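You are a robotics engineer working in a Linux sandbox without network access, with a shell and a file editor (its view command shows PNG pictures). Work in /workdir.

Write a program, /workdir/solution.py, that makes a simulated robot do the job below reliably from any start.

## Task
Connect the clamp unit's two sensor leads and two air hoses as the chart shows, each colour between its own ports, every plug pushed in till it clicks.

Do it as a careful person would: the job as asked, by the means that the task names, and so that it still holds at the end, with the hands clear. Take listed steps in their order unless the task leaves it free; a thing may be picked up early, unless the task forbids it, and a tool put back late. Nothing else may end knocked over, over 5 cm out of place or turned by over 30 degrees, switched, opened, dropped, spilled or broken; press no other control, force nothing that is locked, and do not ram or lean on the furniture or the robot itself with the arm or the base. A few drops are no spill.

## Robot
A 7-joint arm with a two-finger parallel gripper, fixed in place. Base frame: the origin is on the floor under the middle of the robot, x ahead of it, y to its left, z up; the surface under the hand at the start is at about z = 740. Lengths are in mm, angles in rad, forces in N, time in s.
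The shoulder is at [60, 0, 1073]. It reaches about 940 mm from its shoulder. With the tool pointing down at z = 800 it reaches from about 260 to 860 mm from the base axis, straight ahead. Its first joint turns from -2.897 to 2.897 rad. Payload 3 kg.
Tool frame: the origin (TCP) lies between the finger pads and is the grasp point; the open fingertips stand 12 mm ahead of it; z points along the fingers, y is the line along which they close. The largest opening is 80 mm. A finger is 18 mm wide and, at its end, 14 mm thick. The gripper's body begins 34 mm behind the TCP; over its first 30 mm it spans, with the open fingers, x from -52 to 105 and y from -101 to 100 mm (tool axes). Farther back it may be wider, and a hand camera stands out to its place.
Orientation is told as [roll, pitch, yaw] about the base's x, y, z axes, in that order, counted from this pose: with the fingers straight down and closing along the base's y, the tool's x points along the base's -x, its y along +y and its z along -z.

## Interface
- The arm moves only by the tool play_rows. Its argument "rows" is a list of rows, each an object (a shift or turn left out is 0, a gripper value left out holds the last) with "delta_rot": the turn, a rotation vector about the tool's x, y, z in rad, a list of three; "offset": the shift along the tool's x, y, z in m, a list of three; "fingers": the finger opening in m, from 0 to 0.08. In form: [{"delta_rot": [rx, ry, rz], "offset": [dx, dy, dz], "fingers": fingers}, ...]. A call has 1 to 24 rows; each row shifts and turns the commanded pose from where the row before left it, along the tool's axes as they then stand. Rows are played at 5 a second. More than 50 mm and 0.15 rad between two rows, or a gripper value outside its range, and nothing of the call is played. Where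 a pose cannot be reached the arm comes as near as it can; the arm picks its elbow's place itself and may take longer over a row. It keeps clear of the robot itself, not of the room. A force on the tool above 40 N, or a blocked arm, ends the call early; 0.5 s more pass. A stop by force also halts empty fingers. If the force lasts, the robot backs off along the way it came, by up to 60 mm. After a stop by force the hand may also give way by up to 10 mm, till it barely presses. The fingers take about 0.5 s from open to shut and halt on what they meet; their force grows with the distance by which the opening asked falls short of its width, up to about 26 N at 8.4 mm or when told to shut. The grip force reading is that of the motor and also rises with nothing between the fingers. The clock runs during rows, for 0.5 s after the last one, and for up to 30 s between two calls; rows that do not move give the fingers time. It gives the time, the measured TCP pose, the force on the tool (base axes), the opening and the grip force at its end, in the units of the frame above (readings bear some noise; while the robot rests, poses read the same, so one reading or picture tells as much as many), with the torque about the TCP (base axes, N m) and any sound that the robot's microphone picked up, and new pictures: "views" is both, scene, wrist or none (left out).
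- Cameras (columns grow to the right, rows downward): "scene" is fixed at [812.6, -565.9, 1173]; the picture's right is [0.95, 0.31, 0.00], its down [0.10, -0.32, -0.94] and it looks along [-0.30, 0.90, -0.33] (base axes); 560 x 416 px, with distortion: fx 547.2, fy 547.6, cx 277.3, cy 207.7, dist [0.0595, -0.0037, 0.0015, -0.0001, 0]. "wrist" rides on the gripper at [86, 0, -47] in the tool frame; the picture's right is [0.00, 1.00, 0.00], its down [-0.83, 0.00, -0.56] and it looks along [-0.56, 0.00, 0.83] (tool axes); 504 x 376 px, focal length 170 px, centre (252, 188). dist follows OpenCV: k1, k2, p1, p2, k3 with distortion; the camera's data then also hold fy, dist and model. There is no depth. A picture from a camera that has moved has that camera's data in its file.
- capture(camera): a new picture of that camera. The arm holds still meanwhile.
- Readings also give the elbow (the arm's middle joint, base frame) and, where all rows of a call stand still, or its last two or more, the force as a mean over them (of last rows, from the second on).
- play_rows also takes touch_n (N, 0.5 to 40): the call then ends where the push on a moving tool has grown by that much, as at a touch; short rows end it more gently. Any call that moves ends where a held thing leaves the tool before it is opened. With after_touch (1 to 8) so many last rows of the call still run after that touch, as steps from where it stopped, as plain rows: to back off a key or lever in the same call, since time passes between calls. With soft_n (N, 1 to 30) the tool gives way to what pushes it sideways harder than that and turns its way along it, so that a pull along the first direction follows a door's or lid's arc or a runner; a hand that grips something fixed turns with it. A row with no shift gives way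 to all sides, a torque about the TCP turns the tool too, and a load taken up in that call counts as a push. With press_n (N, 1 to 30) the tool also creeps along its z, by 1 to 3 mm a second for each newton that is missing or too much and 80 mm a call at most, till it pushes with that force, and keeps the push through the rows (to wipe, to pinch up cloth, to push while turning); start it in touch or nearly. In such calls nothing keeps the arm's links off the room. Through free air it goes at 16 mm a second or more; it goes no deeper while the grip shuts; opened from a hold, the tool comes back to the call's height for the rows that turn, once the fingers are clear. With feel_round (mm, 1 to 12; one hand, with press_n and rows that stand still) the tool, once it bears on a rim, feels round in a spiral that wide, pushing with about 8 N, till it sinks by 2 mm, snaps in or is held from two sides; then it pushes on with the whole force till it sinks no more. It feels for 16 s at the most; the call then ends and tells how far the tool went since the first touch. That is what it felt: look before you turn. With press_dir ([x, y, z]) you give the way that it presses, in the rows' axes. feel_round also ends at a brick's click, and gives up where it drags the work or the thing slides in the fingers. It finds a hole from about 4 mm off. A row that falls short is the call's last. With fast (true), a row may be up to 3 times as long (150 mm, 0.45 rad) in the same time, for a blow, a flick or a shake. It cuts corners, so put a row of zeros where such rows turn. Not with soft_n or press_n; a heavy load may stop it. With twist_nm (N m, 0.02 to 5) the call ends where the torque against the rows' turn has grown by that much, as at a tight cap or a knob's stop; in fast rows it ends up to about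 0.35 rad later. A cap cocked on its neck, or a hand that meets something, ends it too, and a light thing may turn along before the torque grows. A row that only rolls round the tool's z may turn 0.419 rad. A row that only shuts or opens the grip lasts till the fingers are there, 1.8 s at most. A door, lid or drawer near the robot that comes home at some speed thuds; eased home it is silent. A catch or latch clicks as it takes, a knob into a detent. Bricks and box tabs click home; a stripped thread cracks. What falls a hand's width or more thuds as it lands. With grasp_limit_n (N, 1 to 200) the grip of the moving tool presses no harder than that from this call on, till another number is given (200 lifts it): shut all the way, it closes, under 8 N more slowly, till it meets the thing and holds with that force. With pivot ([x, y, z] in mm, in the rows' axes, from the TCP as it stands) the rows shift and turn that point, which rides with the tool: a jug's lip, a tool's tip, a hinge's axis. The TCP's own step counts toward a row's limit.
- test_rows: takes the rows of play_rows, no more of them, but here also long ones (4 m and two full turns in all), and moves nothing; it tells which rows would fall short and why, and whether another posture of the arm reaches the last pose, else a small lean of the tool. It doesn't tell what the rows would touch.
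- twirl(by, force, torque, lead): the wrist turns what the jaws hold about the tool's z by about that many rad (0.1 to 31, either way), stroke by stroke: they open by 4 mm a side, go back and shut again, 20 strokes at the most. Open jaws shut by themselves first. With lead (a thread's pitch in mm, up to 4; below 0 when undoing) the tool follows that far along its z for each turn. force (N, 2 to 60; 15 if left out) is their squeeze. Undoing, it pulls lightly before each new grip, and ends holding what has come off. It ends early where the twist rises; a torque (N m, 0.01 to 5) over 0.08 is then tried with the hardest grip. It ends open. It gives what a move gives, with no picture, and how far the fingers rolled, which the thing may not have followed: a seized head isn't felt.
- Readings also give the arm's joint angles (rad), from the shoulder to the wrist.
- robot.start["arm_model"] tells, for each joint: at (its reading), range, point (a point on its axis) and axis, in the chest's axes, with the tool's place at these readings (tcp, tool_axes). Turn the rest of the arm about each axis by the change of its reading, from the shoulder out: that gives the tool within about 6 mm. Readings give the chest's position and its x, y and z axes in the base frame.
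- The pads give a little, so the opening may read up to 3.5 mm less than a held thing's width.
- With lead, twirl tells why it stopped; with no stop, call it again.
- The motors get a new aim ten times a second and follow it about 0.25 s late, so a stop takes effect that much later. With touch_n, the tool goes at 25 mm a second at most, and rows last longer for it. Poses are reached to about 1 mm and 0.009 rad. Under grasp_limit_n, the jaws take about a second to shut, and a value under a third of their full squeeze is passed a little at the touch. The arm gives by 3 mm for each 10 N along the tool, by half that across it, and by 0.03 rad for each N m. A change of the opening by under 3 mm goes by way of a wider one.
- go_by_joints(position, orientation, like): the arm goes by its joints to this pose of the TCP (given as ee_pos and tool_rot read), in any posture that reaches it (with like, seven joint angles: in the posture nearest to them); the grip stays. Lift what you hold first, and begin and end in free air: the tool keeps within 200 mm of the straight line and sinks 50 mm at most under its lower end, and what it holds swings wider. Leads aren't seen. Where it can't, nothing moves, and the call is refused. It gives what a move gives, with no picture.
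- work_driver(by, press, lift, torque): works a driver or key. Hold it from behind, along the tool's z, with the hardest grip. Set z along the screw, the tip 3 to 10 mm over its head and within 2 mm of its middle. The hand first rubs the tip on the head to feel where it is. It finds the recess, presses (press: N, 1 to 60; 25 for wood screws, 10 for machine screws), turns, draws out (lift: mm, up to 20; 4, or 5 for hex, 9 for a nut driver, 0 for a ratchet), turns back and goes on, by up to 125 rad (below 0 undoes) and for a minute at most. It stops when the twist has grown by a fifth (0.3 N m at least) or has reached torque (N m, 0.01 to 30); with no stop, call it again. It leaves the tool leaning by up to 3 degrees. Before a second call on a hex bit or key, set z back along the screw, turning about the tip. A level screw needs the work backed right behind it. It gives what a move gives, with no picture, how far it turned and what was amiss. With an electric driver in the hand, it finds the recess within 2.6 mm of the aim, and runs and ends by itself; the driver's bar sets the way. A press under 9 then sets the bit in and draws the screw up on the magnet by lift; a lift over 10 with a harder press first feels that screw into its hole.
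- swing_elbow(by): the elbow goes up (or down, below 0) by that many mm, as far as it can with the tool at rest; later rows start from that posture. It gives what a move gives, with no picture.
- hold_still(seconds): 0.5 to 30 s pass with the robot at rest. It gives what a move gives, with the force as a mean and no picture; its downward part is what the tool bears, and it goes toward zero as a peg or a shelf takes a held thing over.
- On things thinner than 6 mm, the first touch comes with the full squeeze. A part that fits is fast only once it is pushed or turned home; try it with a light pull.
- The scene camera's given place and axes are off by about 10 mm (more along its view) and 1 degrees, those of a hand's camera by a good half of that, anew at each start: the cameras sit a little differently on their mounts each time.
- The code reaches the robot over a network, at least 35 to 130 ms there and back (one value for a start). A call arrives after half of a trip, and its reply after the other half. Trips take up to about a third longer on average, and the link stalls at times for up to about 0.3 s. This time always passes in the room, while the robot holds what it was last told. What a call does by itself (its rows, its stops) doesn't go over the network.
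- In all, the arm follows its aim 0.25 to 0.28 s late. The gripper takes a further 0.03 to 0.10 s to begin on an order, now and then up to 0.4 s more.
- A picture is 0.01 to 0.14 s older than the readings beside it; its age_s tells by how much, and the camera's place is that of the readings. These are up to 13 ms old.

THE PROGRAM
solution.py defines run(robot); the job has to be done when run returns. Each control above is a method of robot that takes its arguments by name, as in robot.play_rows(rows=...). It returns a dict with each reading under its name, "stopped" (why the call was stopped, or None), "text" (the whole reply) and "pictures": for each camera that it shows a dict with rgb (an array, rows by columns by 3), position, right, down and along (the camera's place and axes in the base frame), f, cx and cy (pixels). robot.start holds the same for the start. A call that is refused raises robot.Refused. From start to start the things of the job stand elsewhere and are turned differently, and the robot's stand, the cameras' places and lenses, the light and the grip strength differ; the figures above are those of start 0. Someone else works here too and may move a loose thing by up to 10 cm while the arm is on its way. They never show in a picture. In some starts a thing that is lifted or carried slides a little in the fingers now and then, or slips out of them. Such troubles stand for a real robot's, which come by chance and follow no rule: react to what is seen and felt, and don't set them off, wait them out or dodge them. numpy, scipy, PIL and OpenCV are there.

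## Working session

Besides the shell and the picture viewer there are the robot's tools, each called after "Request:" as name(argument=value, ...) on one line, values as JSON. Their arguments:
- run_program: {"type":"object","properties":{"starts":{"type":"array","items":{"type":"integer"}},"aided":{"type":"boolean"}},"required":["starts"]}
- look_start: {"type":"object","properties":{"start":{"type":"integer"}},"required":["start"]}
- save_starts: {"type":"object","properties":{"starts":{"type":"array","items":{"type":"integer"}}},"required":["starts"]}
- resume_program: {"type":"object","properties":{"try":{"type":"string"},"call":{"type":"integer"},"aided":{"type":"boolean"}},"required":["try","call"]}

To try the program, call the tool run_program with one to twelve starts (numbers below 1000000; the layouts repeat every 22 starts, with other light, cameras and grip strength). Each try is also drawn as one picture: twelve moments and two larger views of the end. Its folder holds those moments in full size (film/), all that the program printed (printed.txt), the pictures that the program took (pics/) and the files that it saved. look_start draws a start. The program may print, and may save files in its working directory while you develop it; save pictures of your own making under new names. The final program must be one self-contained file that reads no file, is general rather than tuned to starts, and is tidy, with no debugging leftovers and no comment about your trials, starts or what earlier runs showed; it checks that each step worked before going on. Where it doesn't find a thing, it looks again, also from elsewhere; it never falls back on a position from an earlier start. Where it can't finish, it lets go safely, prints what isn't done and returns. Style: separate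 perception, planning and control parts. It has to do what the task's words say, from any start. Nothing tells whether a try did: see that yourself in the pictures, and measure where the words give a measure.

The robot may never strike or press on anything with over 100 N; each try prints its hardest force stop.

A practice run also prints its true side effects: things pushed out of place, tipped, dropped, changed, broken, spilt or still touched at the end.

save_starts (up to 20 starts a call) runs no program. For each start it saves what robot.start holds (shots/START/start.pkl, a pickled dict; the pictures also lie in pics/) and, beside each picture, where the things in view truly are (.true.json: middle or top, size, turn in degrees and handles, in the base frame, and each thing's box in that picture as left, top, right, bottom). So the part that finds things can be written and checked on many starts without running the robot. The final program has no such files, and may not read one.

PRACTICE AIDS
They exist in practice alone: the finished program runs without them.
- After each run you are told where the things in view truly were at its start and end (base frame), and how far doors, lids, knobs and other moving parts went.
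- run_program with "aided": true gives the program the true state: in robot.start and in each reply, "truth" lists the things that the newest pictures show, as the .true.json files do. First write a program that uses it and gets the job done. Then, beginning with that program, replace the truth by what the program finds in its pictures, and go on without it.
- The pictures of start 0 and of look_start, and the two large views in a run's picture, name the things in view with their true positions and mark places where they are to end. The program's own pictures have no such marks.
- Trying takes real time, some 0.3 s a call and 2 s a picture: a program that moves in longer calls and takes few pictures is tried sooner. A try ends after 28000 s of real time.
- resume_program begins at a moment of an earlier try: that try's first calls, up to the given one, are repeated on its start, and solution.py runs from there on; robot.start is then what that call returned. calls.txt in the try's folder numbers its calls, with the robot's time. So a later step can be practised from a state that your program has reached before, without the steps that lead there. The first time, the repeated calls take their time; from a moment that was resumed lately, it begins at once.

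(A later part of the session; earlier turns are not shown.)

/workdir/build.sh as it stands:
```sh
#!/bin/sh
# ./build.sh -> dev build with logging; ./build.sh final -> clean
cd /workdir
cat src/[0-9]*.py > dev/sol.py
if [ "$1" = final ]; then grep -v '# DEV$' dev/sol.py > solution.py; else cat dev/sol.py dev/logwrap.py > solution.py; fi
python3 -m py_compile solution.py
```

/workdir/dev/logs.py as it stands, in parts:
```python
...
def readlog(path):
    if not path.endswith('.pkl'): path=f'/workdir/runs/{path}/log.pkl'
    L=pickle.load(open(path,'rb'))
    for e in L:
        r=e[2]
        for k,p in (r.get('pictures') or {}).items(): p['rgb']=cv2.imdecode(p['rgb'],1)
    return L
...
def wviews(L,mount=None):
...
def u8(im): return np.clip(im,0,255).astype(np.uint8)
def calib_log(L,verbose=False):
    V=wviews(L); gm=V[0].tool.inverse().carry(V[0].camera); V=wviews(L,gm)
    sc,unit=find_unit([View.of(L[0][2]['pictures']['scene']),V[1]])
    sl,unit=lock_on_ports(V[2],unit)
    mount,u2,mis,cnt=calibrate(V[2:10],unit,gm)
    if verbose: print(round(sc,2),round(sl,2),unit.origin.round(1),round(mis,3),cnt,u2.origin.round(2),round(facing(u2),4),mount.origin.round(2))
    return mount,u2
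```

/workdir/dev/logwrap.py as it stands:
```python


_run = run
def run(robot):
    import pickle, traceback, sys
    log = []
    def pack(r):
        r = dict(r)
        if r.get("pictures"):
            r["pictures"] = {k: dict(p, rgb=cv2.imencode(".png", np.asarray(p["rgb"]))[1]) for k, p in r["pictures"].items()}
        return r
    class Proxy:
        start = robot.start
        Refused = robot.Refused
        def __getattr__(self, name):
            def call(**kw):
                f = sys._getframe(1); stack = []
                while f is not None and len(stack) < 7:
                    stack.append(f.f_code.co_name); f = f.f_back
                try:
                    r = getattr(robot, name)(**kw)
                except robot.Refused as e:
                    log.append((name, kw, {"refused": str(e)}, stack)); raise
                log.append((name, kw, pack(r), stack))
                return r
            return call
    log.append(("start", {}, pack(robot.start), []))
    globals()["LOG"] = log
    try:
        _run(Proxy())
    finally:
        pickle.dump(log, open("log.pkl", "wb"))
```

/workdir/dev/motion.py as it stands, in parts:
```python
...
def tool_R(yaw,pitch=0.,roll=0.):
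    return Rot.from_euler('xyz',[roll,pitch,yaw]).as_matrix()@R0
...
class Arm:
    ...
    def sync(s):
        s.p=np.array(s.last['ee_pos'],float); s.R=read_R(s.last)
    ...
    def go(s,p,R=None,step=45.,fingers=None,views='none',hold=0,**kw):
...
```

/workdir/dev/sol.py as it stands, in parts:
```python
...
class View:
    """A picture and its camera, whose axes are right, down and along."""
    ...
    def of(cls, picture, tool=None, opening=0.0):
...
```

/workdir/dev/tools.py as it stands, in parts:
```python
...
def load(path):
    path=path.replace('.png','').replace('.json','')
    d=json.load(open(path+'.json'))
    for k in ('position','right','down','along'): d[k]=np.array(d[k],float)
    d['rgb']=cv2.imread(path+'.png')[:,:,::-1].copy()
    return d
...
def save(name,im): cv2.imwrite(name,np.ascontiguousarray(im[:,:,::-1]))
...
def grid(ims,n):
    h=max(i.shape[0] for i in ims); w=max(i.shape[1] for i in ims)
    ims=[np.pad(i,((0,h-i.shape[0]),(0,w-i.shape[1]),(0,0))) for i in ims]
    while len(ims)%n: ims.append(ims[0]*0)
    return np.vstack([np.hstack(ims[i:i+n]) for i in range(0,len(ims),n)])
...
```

View /workdir/v/a.png

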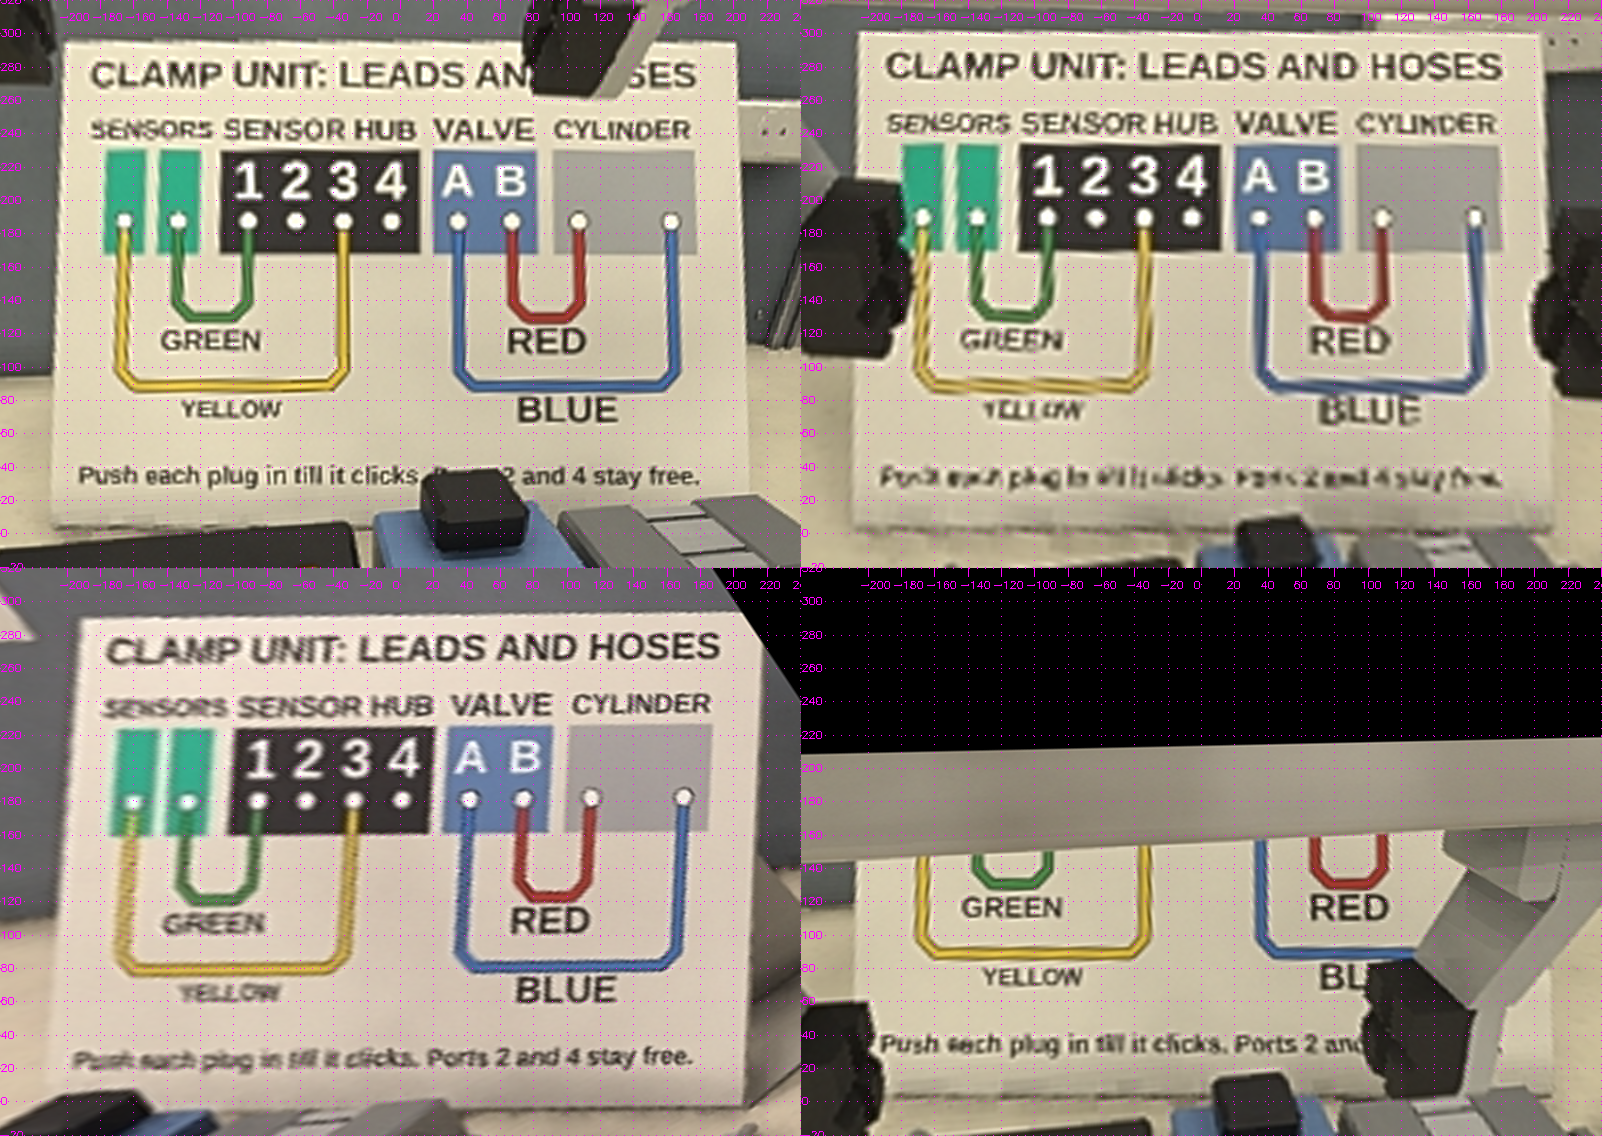

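```bash
cd /workdir
cd dev; python3 -c "
from logs import *
import json,colorsys
for s in range(20):
    d=pickle.load(open(f'shots/{s}/start.pkl','rb')); v=View.of(d['pictures']['wrist'])
    T=json.load(open(f'shots/{s}/pics/000_wrist.true.json'))['things']
    out={};B=[]
    for t in T:
        if 'plug' not in t['name']: continue
        l,tp,r,b=t['box']; l=max(l,0);tp=max(tp,0)
        big=v.rgb[max(tp-10,0):b+10,max(l-10,0):r+10].reshape(-1,3); bench=np.median(big,0); B.append(bench)
        px=v.rgb[tp:b+1,l:r+1].reshape(-1,3)/bench
        ch=px.max(1)-px.min(1); px=px[ch>np.percentile(ch,88)]
        if len(px)<8: continue
        c=np.median(px,0); h,sa,va=colorsys.rgb_to_hsv(*c); out[t['name'][0]]=f'{h*360:.0f}/{sa:.2f}/{va:.2f}'
    print(s,np.median(B,0),dict(sorted(out.items())))
"
```

```text
0 [205.5 191.5 157. ] {'b': '220/0.63/1.01', 'g': '138/0.42/0.85', 'r': '4/0.61/0.81', 'y': '51/0.75/1.13'}Traceback (most recent call last):
  File "<string>", line 10, in <module>
    l,tp,r,b=t['box']; l=max(l,0);tp=max(tp,0)
             ~^^^^^^^
KeyError: 'box'
```

```bash
cd /workdir/dev; python3 -c "
from logs import *
import json,colorsys
for s in range(20):
    d=pickle.load(open(f'shots/{s}/start.pkl','rb')); v=View.of(d['pictures']['wrist'])
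    T=json.load(open(f'shots/{s}/pics/000_wrist.true.json'))['things']
    out={};B=[]
    for t in T:
        if 'plug' not in t['name'] or 'box' not in t: continue
        l,tp,r,b=t['box']; l=max(l,0);tp=max(tp,0)
        big=v.rgb[max(tp-10,0):b+10,max(l-10,0):r+10].reshape(-1,3); bench=np.median(big,0); B.append(bench)
        px=v.rgb[tp:b+1,l:r+1].reshape(-1,3)/bench
        ch=px.max(1)-px.min(1); px=px[ch>np.percentile(ch,88)]
        if len(px)<8: continue
        c=np.median(px,0); h,sa,va=colorsys.rgb_to_hsv(*c); out[t['name'][0]]=f'{h*360:.0f}/{sa:.2f}/{va:.2f}'
    print(s,np.median(B,0),' '.join(k+':'+x for k,x in sorted(out.items())))
ims=[]
for s in (0,9,16):
    V=wviews(readlog(f'006_start{s}'))
    ims+=[u8(V[i].rgb) for i in (11,12,13)]
save('v/a.png',grid(ims,3))
"
```

```text
0 [205.5 191.5 157. ] b:220/0.63/1.01 g:138/0.42/0.85 r:4/0.61/0.81 y:51/0.75/1.13
1 [169.  167.5 148.5] b:219/0.59/1.13 g:137/0.47/0.80 y:52/0.78/1.20
2 [215. 181. 149.] b:221/0.62/0.96 g:135/0.47/0.73 y:53/0.74/1.13
3 [195.  186.5 166.5] b:220/0.65/1.07 r:1/0.61/0.86
4 [157.  139.5 122.5] b:220/0.67/1.12 r:1/0.64/0.84
5 [175.  174.  159.5] b:224/0.60/0.87 g:137/0.50/0.78 r:360/0.56/0.77 y:51/0.75/1.14
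6 [165.5 159.  135.5] b:219/0.59/0.96 g:134/0.49/0.79 y:49/0.57/1.21
7 [174.  169.5 153. ] b:220/0.65/1.08 g:137/0.49/0.81
8 [196. 197. 188.] b:222/0.61/1.04 g:136/0.51/0.80 r:359/0.50/0.71 y:51/0.76/1.15
9 [179. 165. 149.] b:219/0.61/1.07 g:134/0.54/0.75 r:0/0.57/0.82 y:52/0.83/1.16
10 [160.5 160.  154. ] b:219/0.67/1.12 r:360/0.63/0.83
11 [188.25 180.25 166.5 ] b:218/0.62/1.00 g:138/0.42/0.86 r:359/0.49/0.87
12 [189. 184. 170.] b:221/0.63/1.07 g:135/0.55/0.77 r:1/0.60/0.78
13 [215. 212. 209.] b:217/0.59/1.03 r:359/0.63/0.81
14 [197.5 183.5 169.5] b:218/0.66/1.18 r:1/0.60/0.89
15 [231.5 220.  194. ] b:218/0.68/1.21 r:1/0.63/0.88
16 [161. 162. 144.] b:221/0.67/0.82 g:136/0.51/0.75 y:52/0.80/1.14
17 [156.5 150.  139.5] b:220/0.59/1.17 g:135/0.53/0.82 r:0/0.54/0.83 y:52/0.81/1.21
18 [154. 150. 137.] b:222/0.63/1.04 r:1/0.62/0.89
19 [197.5 192.  172. ] b:220/0.61/1.05 g:136/0.45/0.78 y:51/0.68/1.19
```

View /workdir/v/a.png

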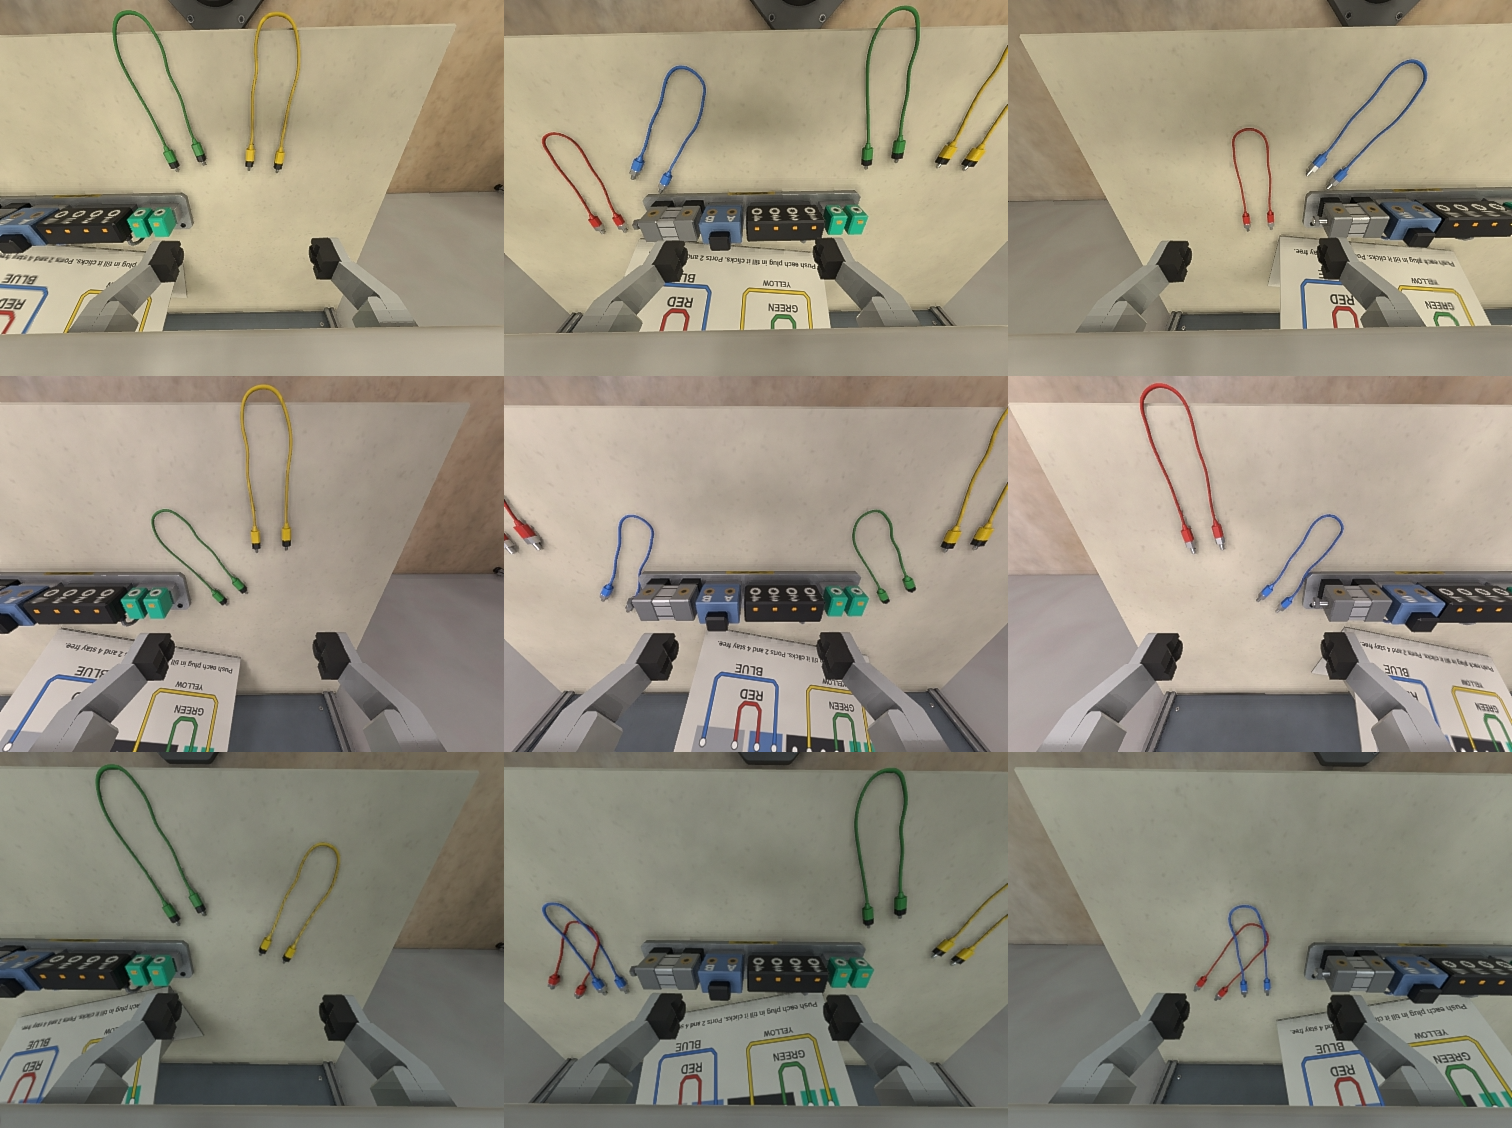

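```bash
cd /workdir
cat dev/motion.py > solution.py; cat >> solution.py <<'EOF'
def hv(d): return np.array([np.cos(np.radians(d)),np.sin(np.radians(d)),0])
def run(robot):
    a=Arm(robot)
    yaw=np.pi/4;n=np.array([np.cos(yaw),np.sin(yaw),0]); t=np.array([n[1],-n[0],0]); o=np.array([464.5,433.4,792.0]); F=np.array([t,n,Z])
    def show(tag,r): print(tag,(F@(r['ee_pos']-o)).round(1),(F@r['wrist_force']).round(1),r['grip_width'],r.get('heard'),(r['stopped'] or '')[:110])
    for c,h,port,tip in [((395,394),58,78,27.),((863,120),48,286,31.5)]:
        if port==286: c,h=(685,122),10
        c=np.array([*c,747.])-hv(h)*(2+(tip-25)/1.9); R=tool_R(np.radians(h)); tip=25+3 if port==78 else 28+3
        a.go([*a.p[:2],880]); a.go(c+Z*120,R,fingers=26); a.go(c+Z*20,R,step=20)
        a.go(a.p+(c+Z*6.5-a.last['ee_pos']),step=5)
        r=a.go(a.p,fingers=0,hold=3); gz=r['ee_pos'][2]-747; print('gz',gz,r['grip_width'],r['finger_force'])
        a.go(a.p+Z*90,step=15); R=tool_R(yaw)
        P=o+t*port-n*(tip+4)+Z*gz
        a.go(P-n*25+Z*45,R,step=20); a.go(P-n*25,step=20)
        for dx,dz in [(1.5,0),(-1.5,0),(0,1.5),(0,-1.5),(2.5,0),(-2.5,0),(0,2.5),(0,-2.5),(3.5,0),(0,3.5),(0,-3.5)]:
            Q=P+t*dx+Z*dz
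            a.go(Q-n*10,R,step=10); e=Q-n*10-a.last['ee_pos']; r=a.go(Q+e,step=5); pre=(F@(r['ee_pos']-P)).round(1)
            r=a.go(a.p+n*10,step=2,touch_n=6); show(f'{dx,dz} {pre}',r)
            a.go(a.p-n*12,step=4)
        Q=P+t*3.5+Z*2; a.go(Q,R,step=10); r=a.go(a.p+n*10,step=2,touch_n=4); show('touch',r)
        r=robot.play_rows(rows=[{} for _ in range(4)],press_n=15,feel_round=6,press_dir=[-1,0,0]); a.last=r; a.sync(); show('feel',r); print(r['text'][-420:]); print([k for k in r])
        r=a.go(a.p+n*12,step=1.5,touch_n=12); show('push',r)
        r=a.go(a.p,hold=3); show('rest',r)
        r=a.go(a.p-n*6,step=1.5,touch_n=6); show('pull',r)
        a.go(a.p,fingers=20,hold=2); a.go(a.p+Z*60,step=15)
EOF
```

```text
(no output)
```

Request:
run_program(starts=[0], aided=true)

```text
start 0: the program ran to its end; ended at 171 s after 120 calls; force stops 2, the hardest at 40 N; side effects: none; picture: runs/007_start0/film.png
truly, at the start (base frame, mm): yellow sensor lead middle [201.0, 440.0, 743.0]; yellow sensor plug middle [270.0, 527.0, 747.0], turned -51.0 degrees; yellow sensor plug middle [301.0, 489.0, 747.0], turned -51.0 degrees; green sensor lead middle [316.0, 316.0, 743.0]; green sensor plug middle [353.0, 421.0, 747.0], turned -32.0 degrees; green sensor plug middle [395.0, 394.0, 747.0], turned -32.0 degrees; blue air hose middle [573.0, 127.0, 743.0]; blue air plug middle [676.0, 171.0, 747.0], turned -80.0 degrees; blue air plug middle [685.0, 122.0, 747.0], turned -80.0 degrees; red air hose middle [772.0, 54.0, 743.0]; red air plug middle [826.0, 153.0, 747.0], turned -42.0 degrees; red air plug middle [863.0, 120.0, 747.0], turned -42.0 degrees
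truly, at the end (base frame, mm): yellow sensor lead middle [201.0, 440.0, 743.0]; yellow sensor plug middle [270.0, 527.0, 747.0], turned -51.0 degrees; yellow sensor plug middle [301.0, 489.0, 747.0], turned -51.0 degrees; green sensor lead middle [398.0, 302.0, 755.0]; green sensor plug middle [355.0, 424.0, 747.0], turned -1.0 degrees; green sensor plug middle [509.0, 368.0, 791.0], turned -45.0 degrees; blue air hose middle [573.0, 127.0, 743.0]; blue air plug middle [676.0, 171.0, 747.0], turned -80.0 degrees; blue air plug middle [685.0, 123.0, 747.0], turned -80.0 degrees; red air hose middle [772.0, 54.0, 743.0]; red air plug middle [826.0, 153.0, 747.0], turned -42.0 degrees; red air plug middle [863.0, 120.0, 747.0], turned -42.0 degrees; wiring chart middle [795.0, 427.0, 873.0], turned -53.0 degrees
ition', 'chest axes', 'heard', 'stopped in row 4', 'truth', 'pictures']
push [ 78.1 -18.5   5.7] [-0.7 -0.8 -0.3] 13.9 None stopped in row 4: the force on the tool changed by as much as was asked; the commanded pose now lies on the ro
rest [ 78.1 -18.5   5.7] [ 0.6 -0.7  0. ] 13.9 None 
pull [ 78.1 -18.7   5.7] [-0.3  0.3  0.5] 13.9 None stopped in row 3: the force on the tool changed by as much as was asked; the commanded pose now lies on the ro
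gz 19.200000000000045 0.0 20.3
(1.5, 0) [ 1.9 -0.7 -1.1] [287.7 -25.2  18.1] [-0.6 -0.1  1.1] 0.0 None 
(-1.5, 0) [-0.3  0.1  0. ] [285.5 -25.   18.9] [ 0.  -0.8  1.4] 0.0 None 
(0, 1.5) [-0.6  0.2  1.3] [285.7 -24.3  20.4] [1.1 0.1 0.3] 0.0 None 
(0, -1.5) [-0.5  0.1 -3. ] [286.3 -25.2  16.7] [ 0.5 -0.2 -1. ] 0.0 None 
(2.5, 0) [ 2.3  0.4 -1.6] [288.1 -24.7  17.9] [0.8 0.1 1.1] 0.0 None 
(-2.5, 0) [-2.6 -0.4 -1.5] [283.1 -25.5  18.5] [-0.9 -1.1 -0.1] 0.0 None 
(0, 2.5) [0.4 0.4 2.2] [286.6 -25.7  21.7] [-0.2 -0.2 -1.2] 0.0 None 
(0, -2.5) [-0.4 -0.7 -2.4] [285.5 -24.3  16.7] [ 0.2 -0.1  0.4] 0.0 None 
(3.5, 0) [ 3.4 -0.6 -1.3] [290.8 -24.7  18.7] [-0.7  0.3 -1.4] 0.0 None 
(0, 3.5) [ 1.1 -0.1  4.1] [286.5 -25.3  24. ] [ 0.6 -0.1  0.5] 0.0 None 
(0, -3.5) [-0.5  0.3 -4. ] [285.  -24.9  16.2] [ 0.2 -0.9  0.2] 0.0 None 
touch [291.5 -23.9  21.2] [-0.6  0.4  0. ] 0.0 None 
feel [287.7  -8.8  25.3] [ 0.4 -3.   2. ] 0.0 None stopped in row 4: the force on the tool passed its limit at 40 N (the readings are from after the stop); the c
, 80.5, 1277.2]
joints allow a turn about the tool's z of: [2.967, -3.665]
the tool went since the first touch: [-2.6, 2.6, 4.3]
chest position: [-0.1, 0.0, 1073.0]
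chest axes: [[1.0, 0.0, 0.0001], [0.0, 1.0, 0.0], [-0.0001, 0.0, 1.0]]
stops so far: 2, the hardest at 40 N
stopped in row 4: the force on the tool passed its limit at 40 N (the readings are from after the stop); the commanded pose is now the measured one
['stopped', 'text', 'time', 'ee_pos', 'tool_rot', 'wrist_force', 'mean force', 'torque', 'grip_width', 'finger_force', 'joint angles', 'elbow', "joints allow a turn about the tool's z of", 'the tool went since the first touch', 'chest position', 'chest axes', 'stops so far', 'stopped in row 4', 'truth', 'pictures']
push [287.2  -8.8  24.8] [-0.8 -1.8  1. ] 0.0 None stopped in row 4: the force on the tool changed by as much as was asked; the commanded pose now lies on the ro
rest [287.7  -8.8  24.7] [-0.1 -0.6 -0.3] 0.0 None 
pull [287.2 -14.5  24.6] [ 0.5 -0.2  0. ] 0.0 None
```

```bash
cd /workdir; head -c 3600 runs/007_start0/printed.txt
```

```text
gz 7.100000000000023 14.0 26.1
(1.5, 0) [ 1.8 -0.   0. ] [ 78.2 -26.6   6.7] [-3.7  0.1 -0.4] 13.9 None stopped in row 5: the force on the tool changed by as much as was asked; the commanded pose now lies on the ro
(-1.5, 0) [-1.8 -0.2  0.2] [ 77.5 -27.4   6.6] [ 1.6 -1.5  1.6] 13.9 None stopped in row 5: the force on the tool changed by as much as was asked; the commanded pose now lies on the ro
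(0, 1.5) [0.3 0.4 0.7] [ 77.9 -26.3   7. ] [ 0.3  0.6 -1. ] 13.9 None stopped in row 5: the force on the tool changed by as much as was asked; the commanded pose now lies on the ro
(0, -1.5) [-0.6 -0.1 -0.9] [ 77.9 -27.2   6.1] [ 0.1 -1.1  2.2] 13.9 None stopped in row 4: the force on the tool changed by as much as was asked; the commanded pose now lies on the ro
(2.5, 0) [ 3.6 -0.1  0.1] [ 81.2 -27.7   7.3] [-0.2 -2.2  1.7] 13.9 None stopped in row 5: the force on the tool changed by as much as was asked; the commanded pose now lies on the ro
(-2.5, 0) [-3.  -0.2  0.3] [ 75.6 -27.6   6.7] [ 0.6 -1.4  0.3] 13.9 None stopped in row 5: the force on the tool changed by as much as was asked; the commanded pose now lies on the ro
(0, 2.5) [-0.4 -0.7  1.9] [ 77.9 -27.6   7.2] [-0.8 -0.8 -4.6] 14.0 None stopped in row 5: the force on the tool changed by as much as was asked; the commanded pose now lies on the ro
(0, -2.5) [ 0.4 -0.2 -2.5] [ 77.9 -26.7   5.8] [-1.5 -0.9  1.6] 14.0 None stopped in row 5: the force on the tool changed by as much as was asked; the commanded pose now lies on the ro
(3.5, 0) [ 2.5 -0.5 -1.7] [ 78.1 -26.4   5.9] [-2.8 -0.5  1.1] 14.0 None stopped in row 5: the force on the tool changed by as much as was asked; the commanded pose now lies on the ro
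(0, 3.5) [-0.3  0.4  3.4] [ 77.6 -27.9  10. ] [ 0.6 -2.1 -0.1] 13.9 None stopped in row 4: the force on the tool changed by as much as was asked; the commanded pose now lies on the ro
(0, -3.5) [ 0.2  1.7 -2.4] [ 77.8 -26.7   4.9] [-0.9 -0.2  0.8] 14.0 None stopped in row 5: the force on the tool changed by as much as was asked; the commanded pose now lies on the ro
touch [ 82.4 -27.8   8.6] [-0.1 -1.4  0. ] 13.9 None stopped in row 5: the force on the tool changed by as much as was asked; the commanded pose now lies on the ro
feel [ 78.1 -18.5   5.7] [ 0.6 -0.6 -1.2] 13.9 snap stopped in row 4: it sank and bears again, or is held from two sides; the commanded pose is now the measured o
es: [0.613, 0.543, 0.07, 2.091, -0.086, 0.529, -0.04]
elbow: [248.7, 139.6, 1299.4]
joints allow a turn about the tool's z of: [2.793, -4.189]
the tool went since the first touch: [3.3, 9.5, -3.1]
chest position: [0.0, 0.0, 1073.0]
chest axes: [[1.0, 0.0, 0.0], [0.0, 1.0, 0.0], [0.0, 0.0, 1.0]]
heard: snap
stopped in row 4: it sank and bears again, or is held from two sides; the commanded pose is now the measured one
['stopped', 'text', 'time', 'ee_pos', 'tool_rot', 'wrist_force', 'mean force', 'torque', 'grip_width', 'finger_force', 'joint angles', 'elbow', "joints allow a turn about the tool's z of", 'the tool went since the first touch', 'chest position', 'chest axes', 'heard', 'stopped in row 4', 'truth', 'pictures']
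push [ 78.1 -18.5   5.7] [-0.7 -0.8 -0.3] 13.9 None stopped in row 4: the force on the tool changed by as much as was asked; the commanded pose now lies on the ro
rest [ 78.1 -18.5   5.7] [ 0.6 -0.7  0. ] 13.9 None 
pull [ 78.1 -18.7   5.7] [-0.3  0.3  0.5] 13.9 None stopped in row 3: the force on the tool changed by as much as was asked; the commanded pose now lies on the ro
gz 19.200000000000045 0.0 20.3
(1.5, 0) [ 1.9 -0.7 -1.1] [287.7 -25.2  18.1] [-0.6 -0.1  1.1] 0.0 None 
(-
```

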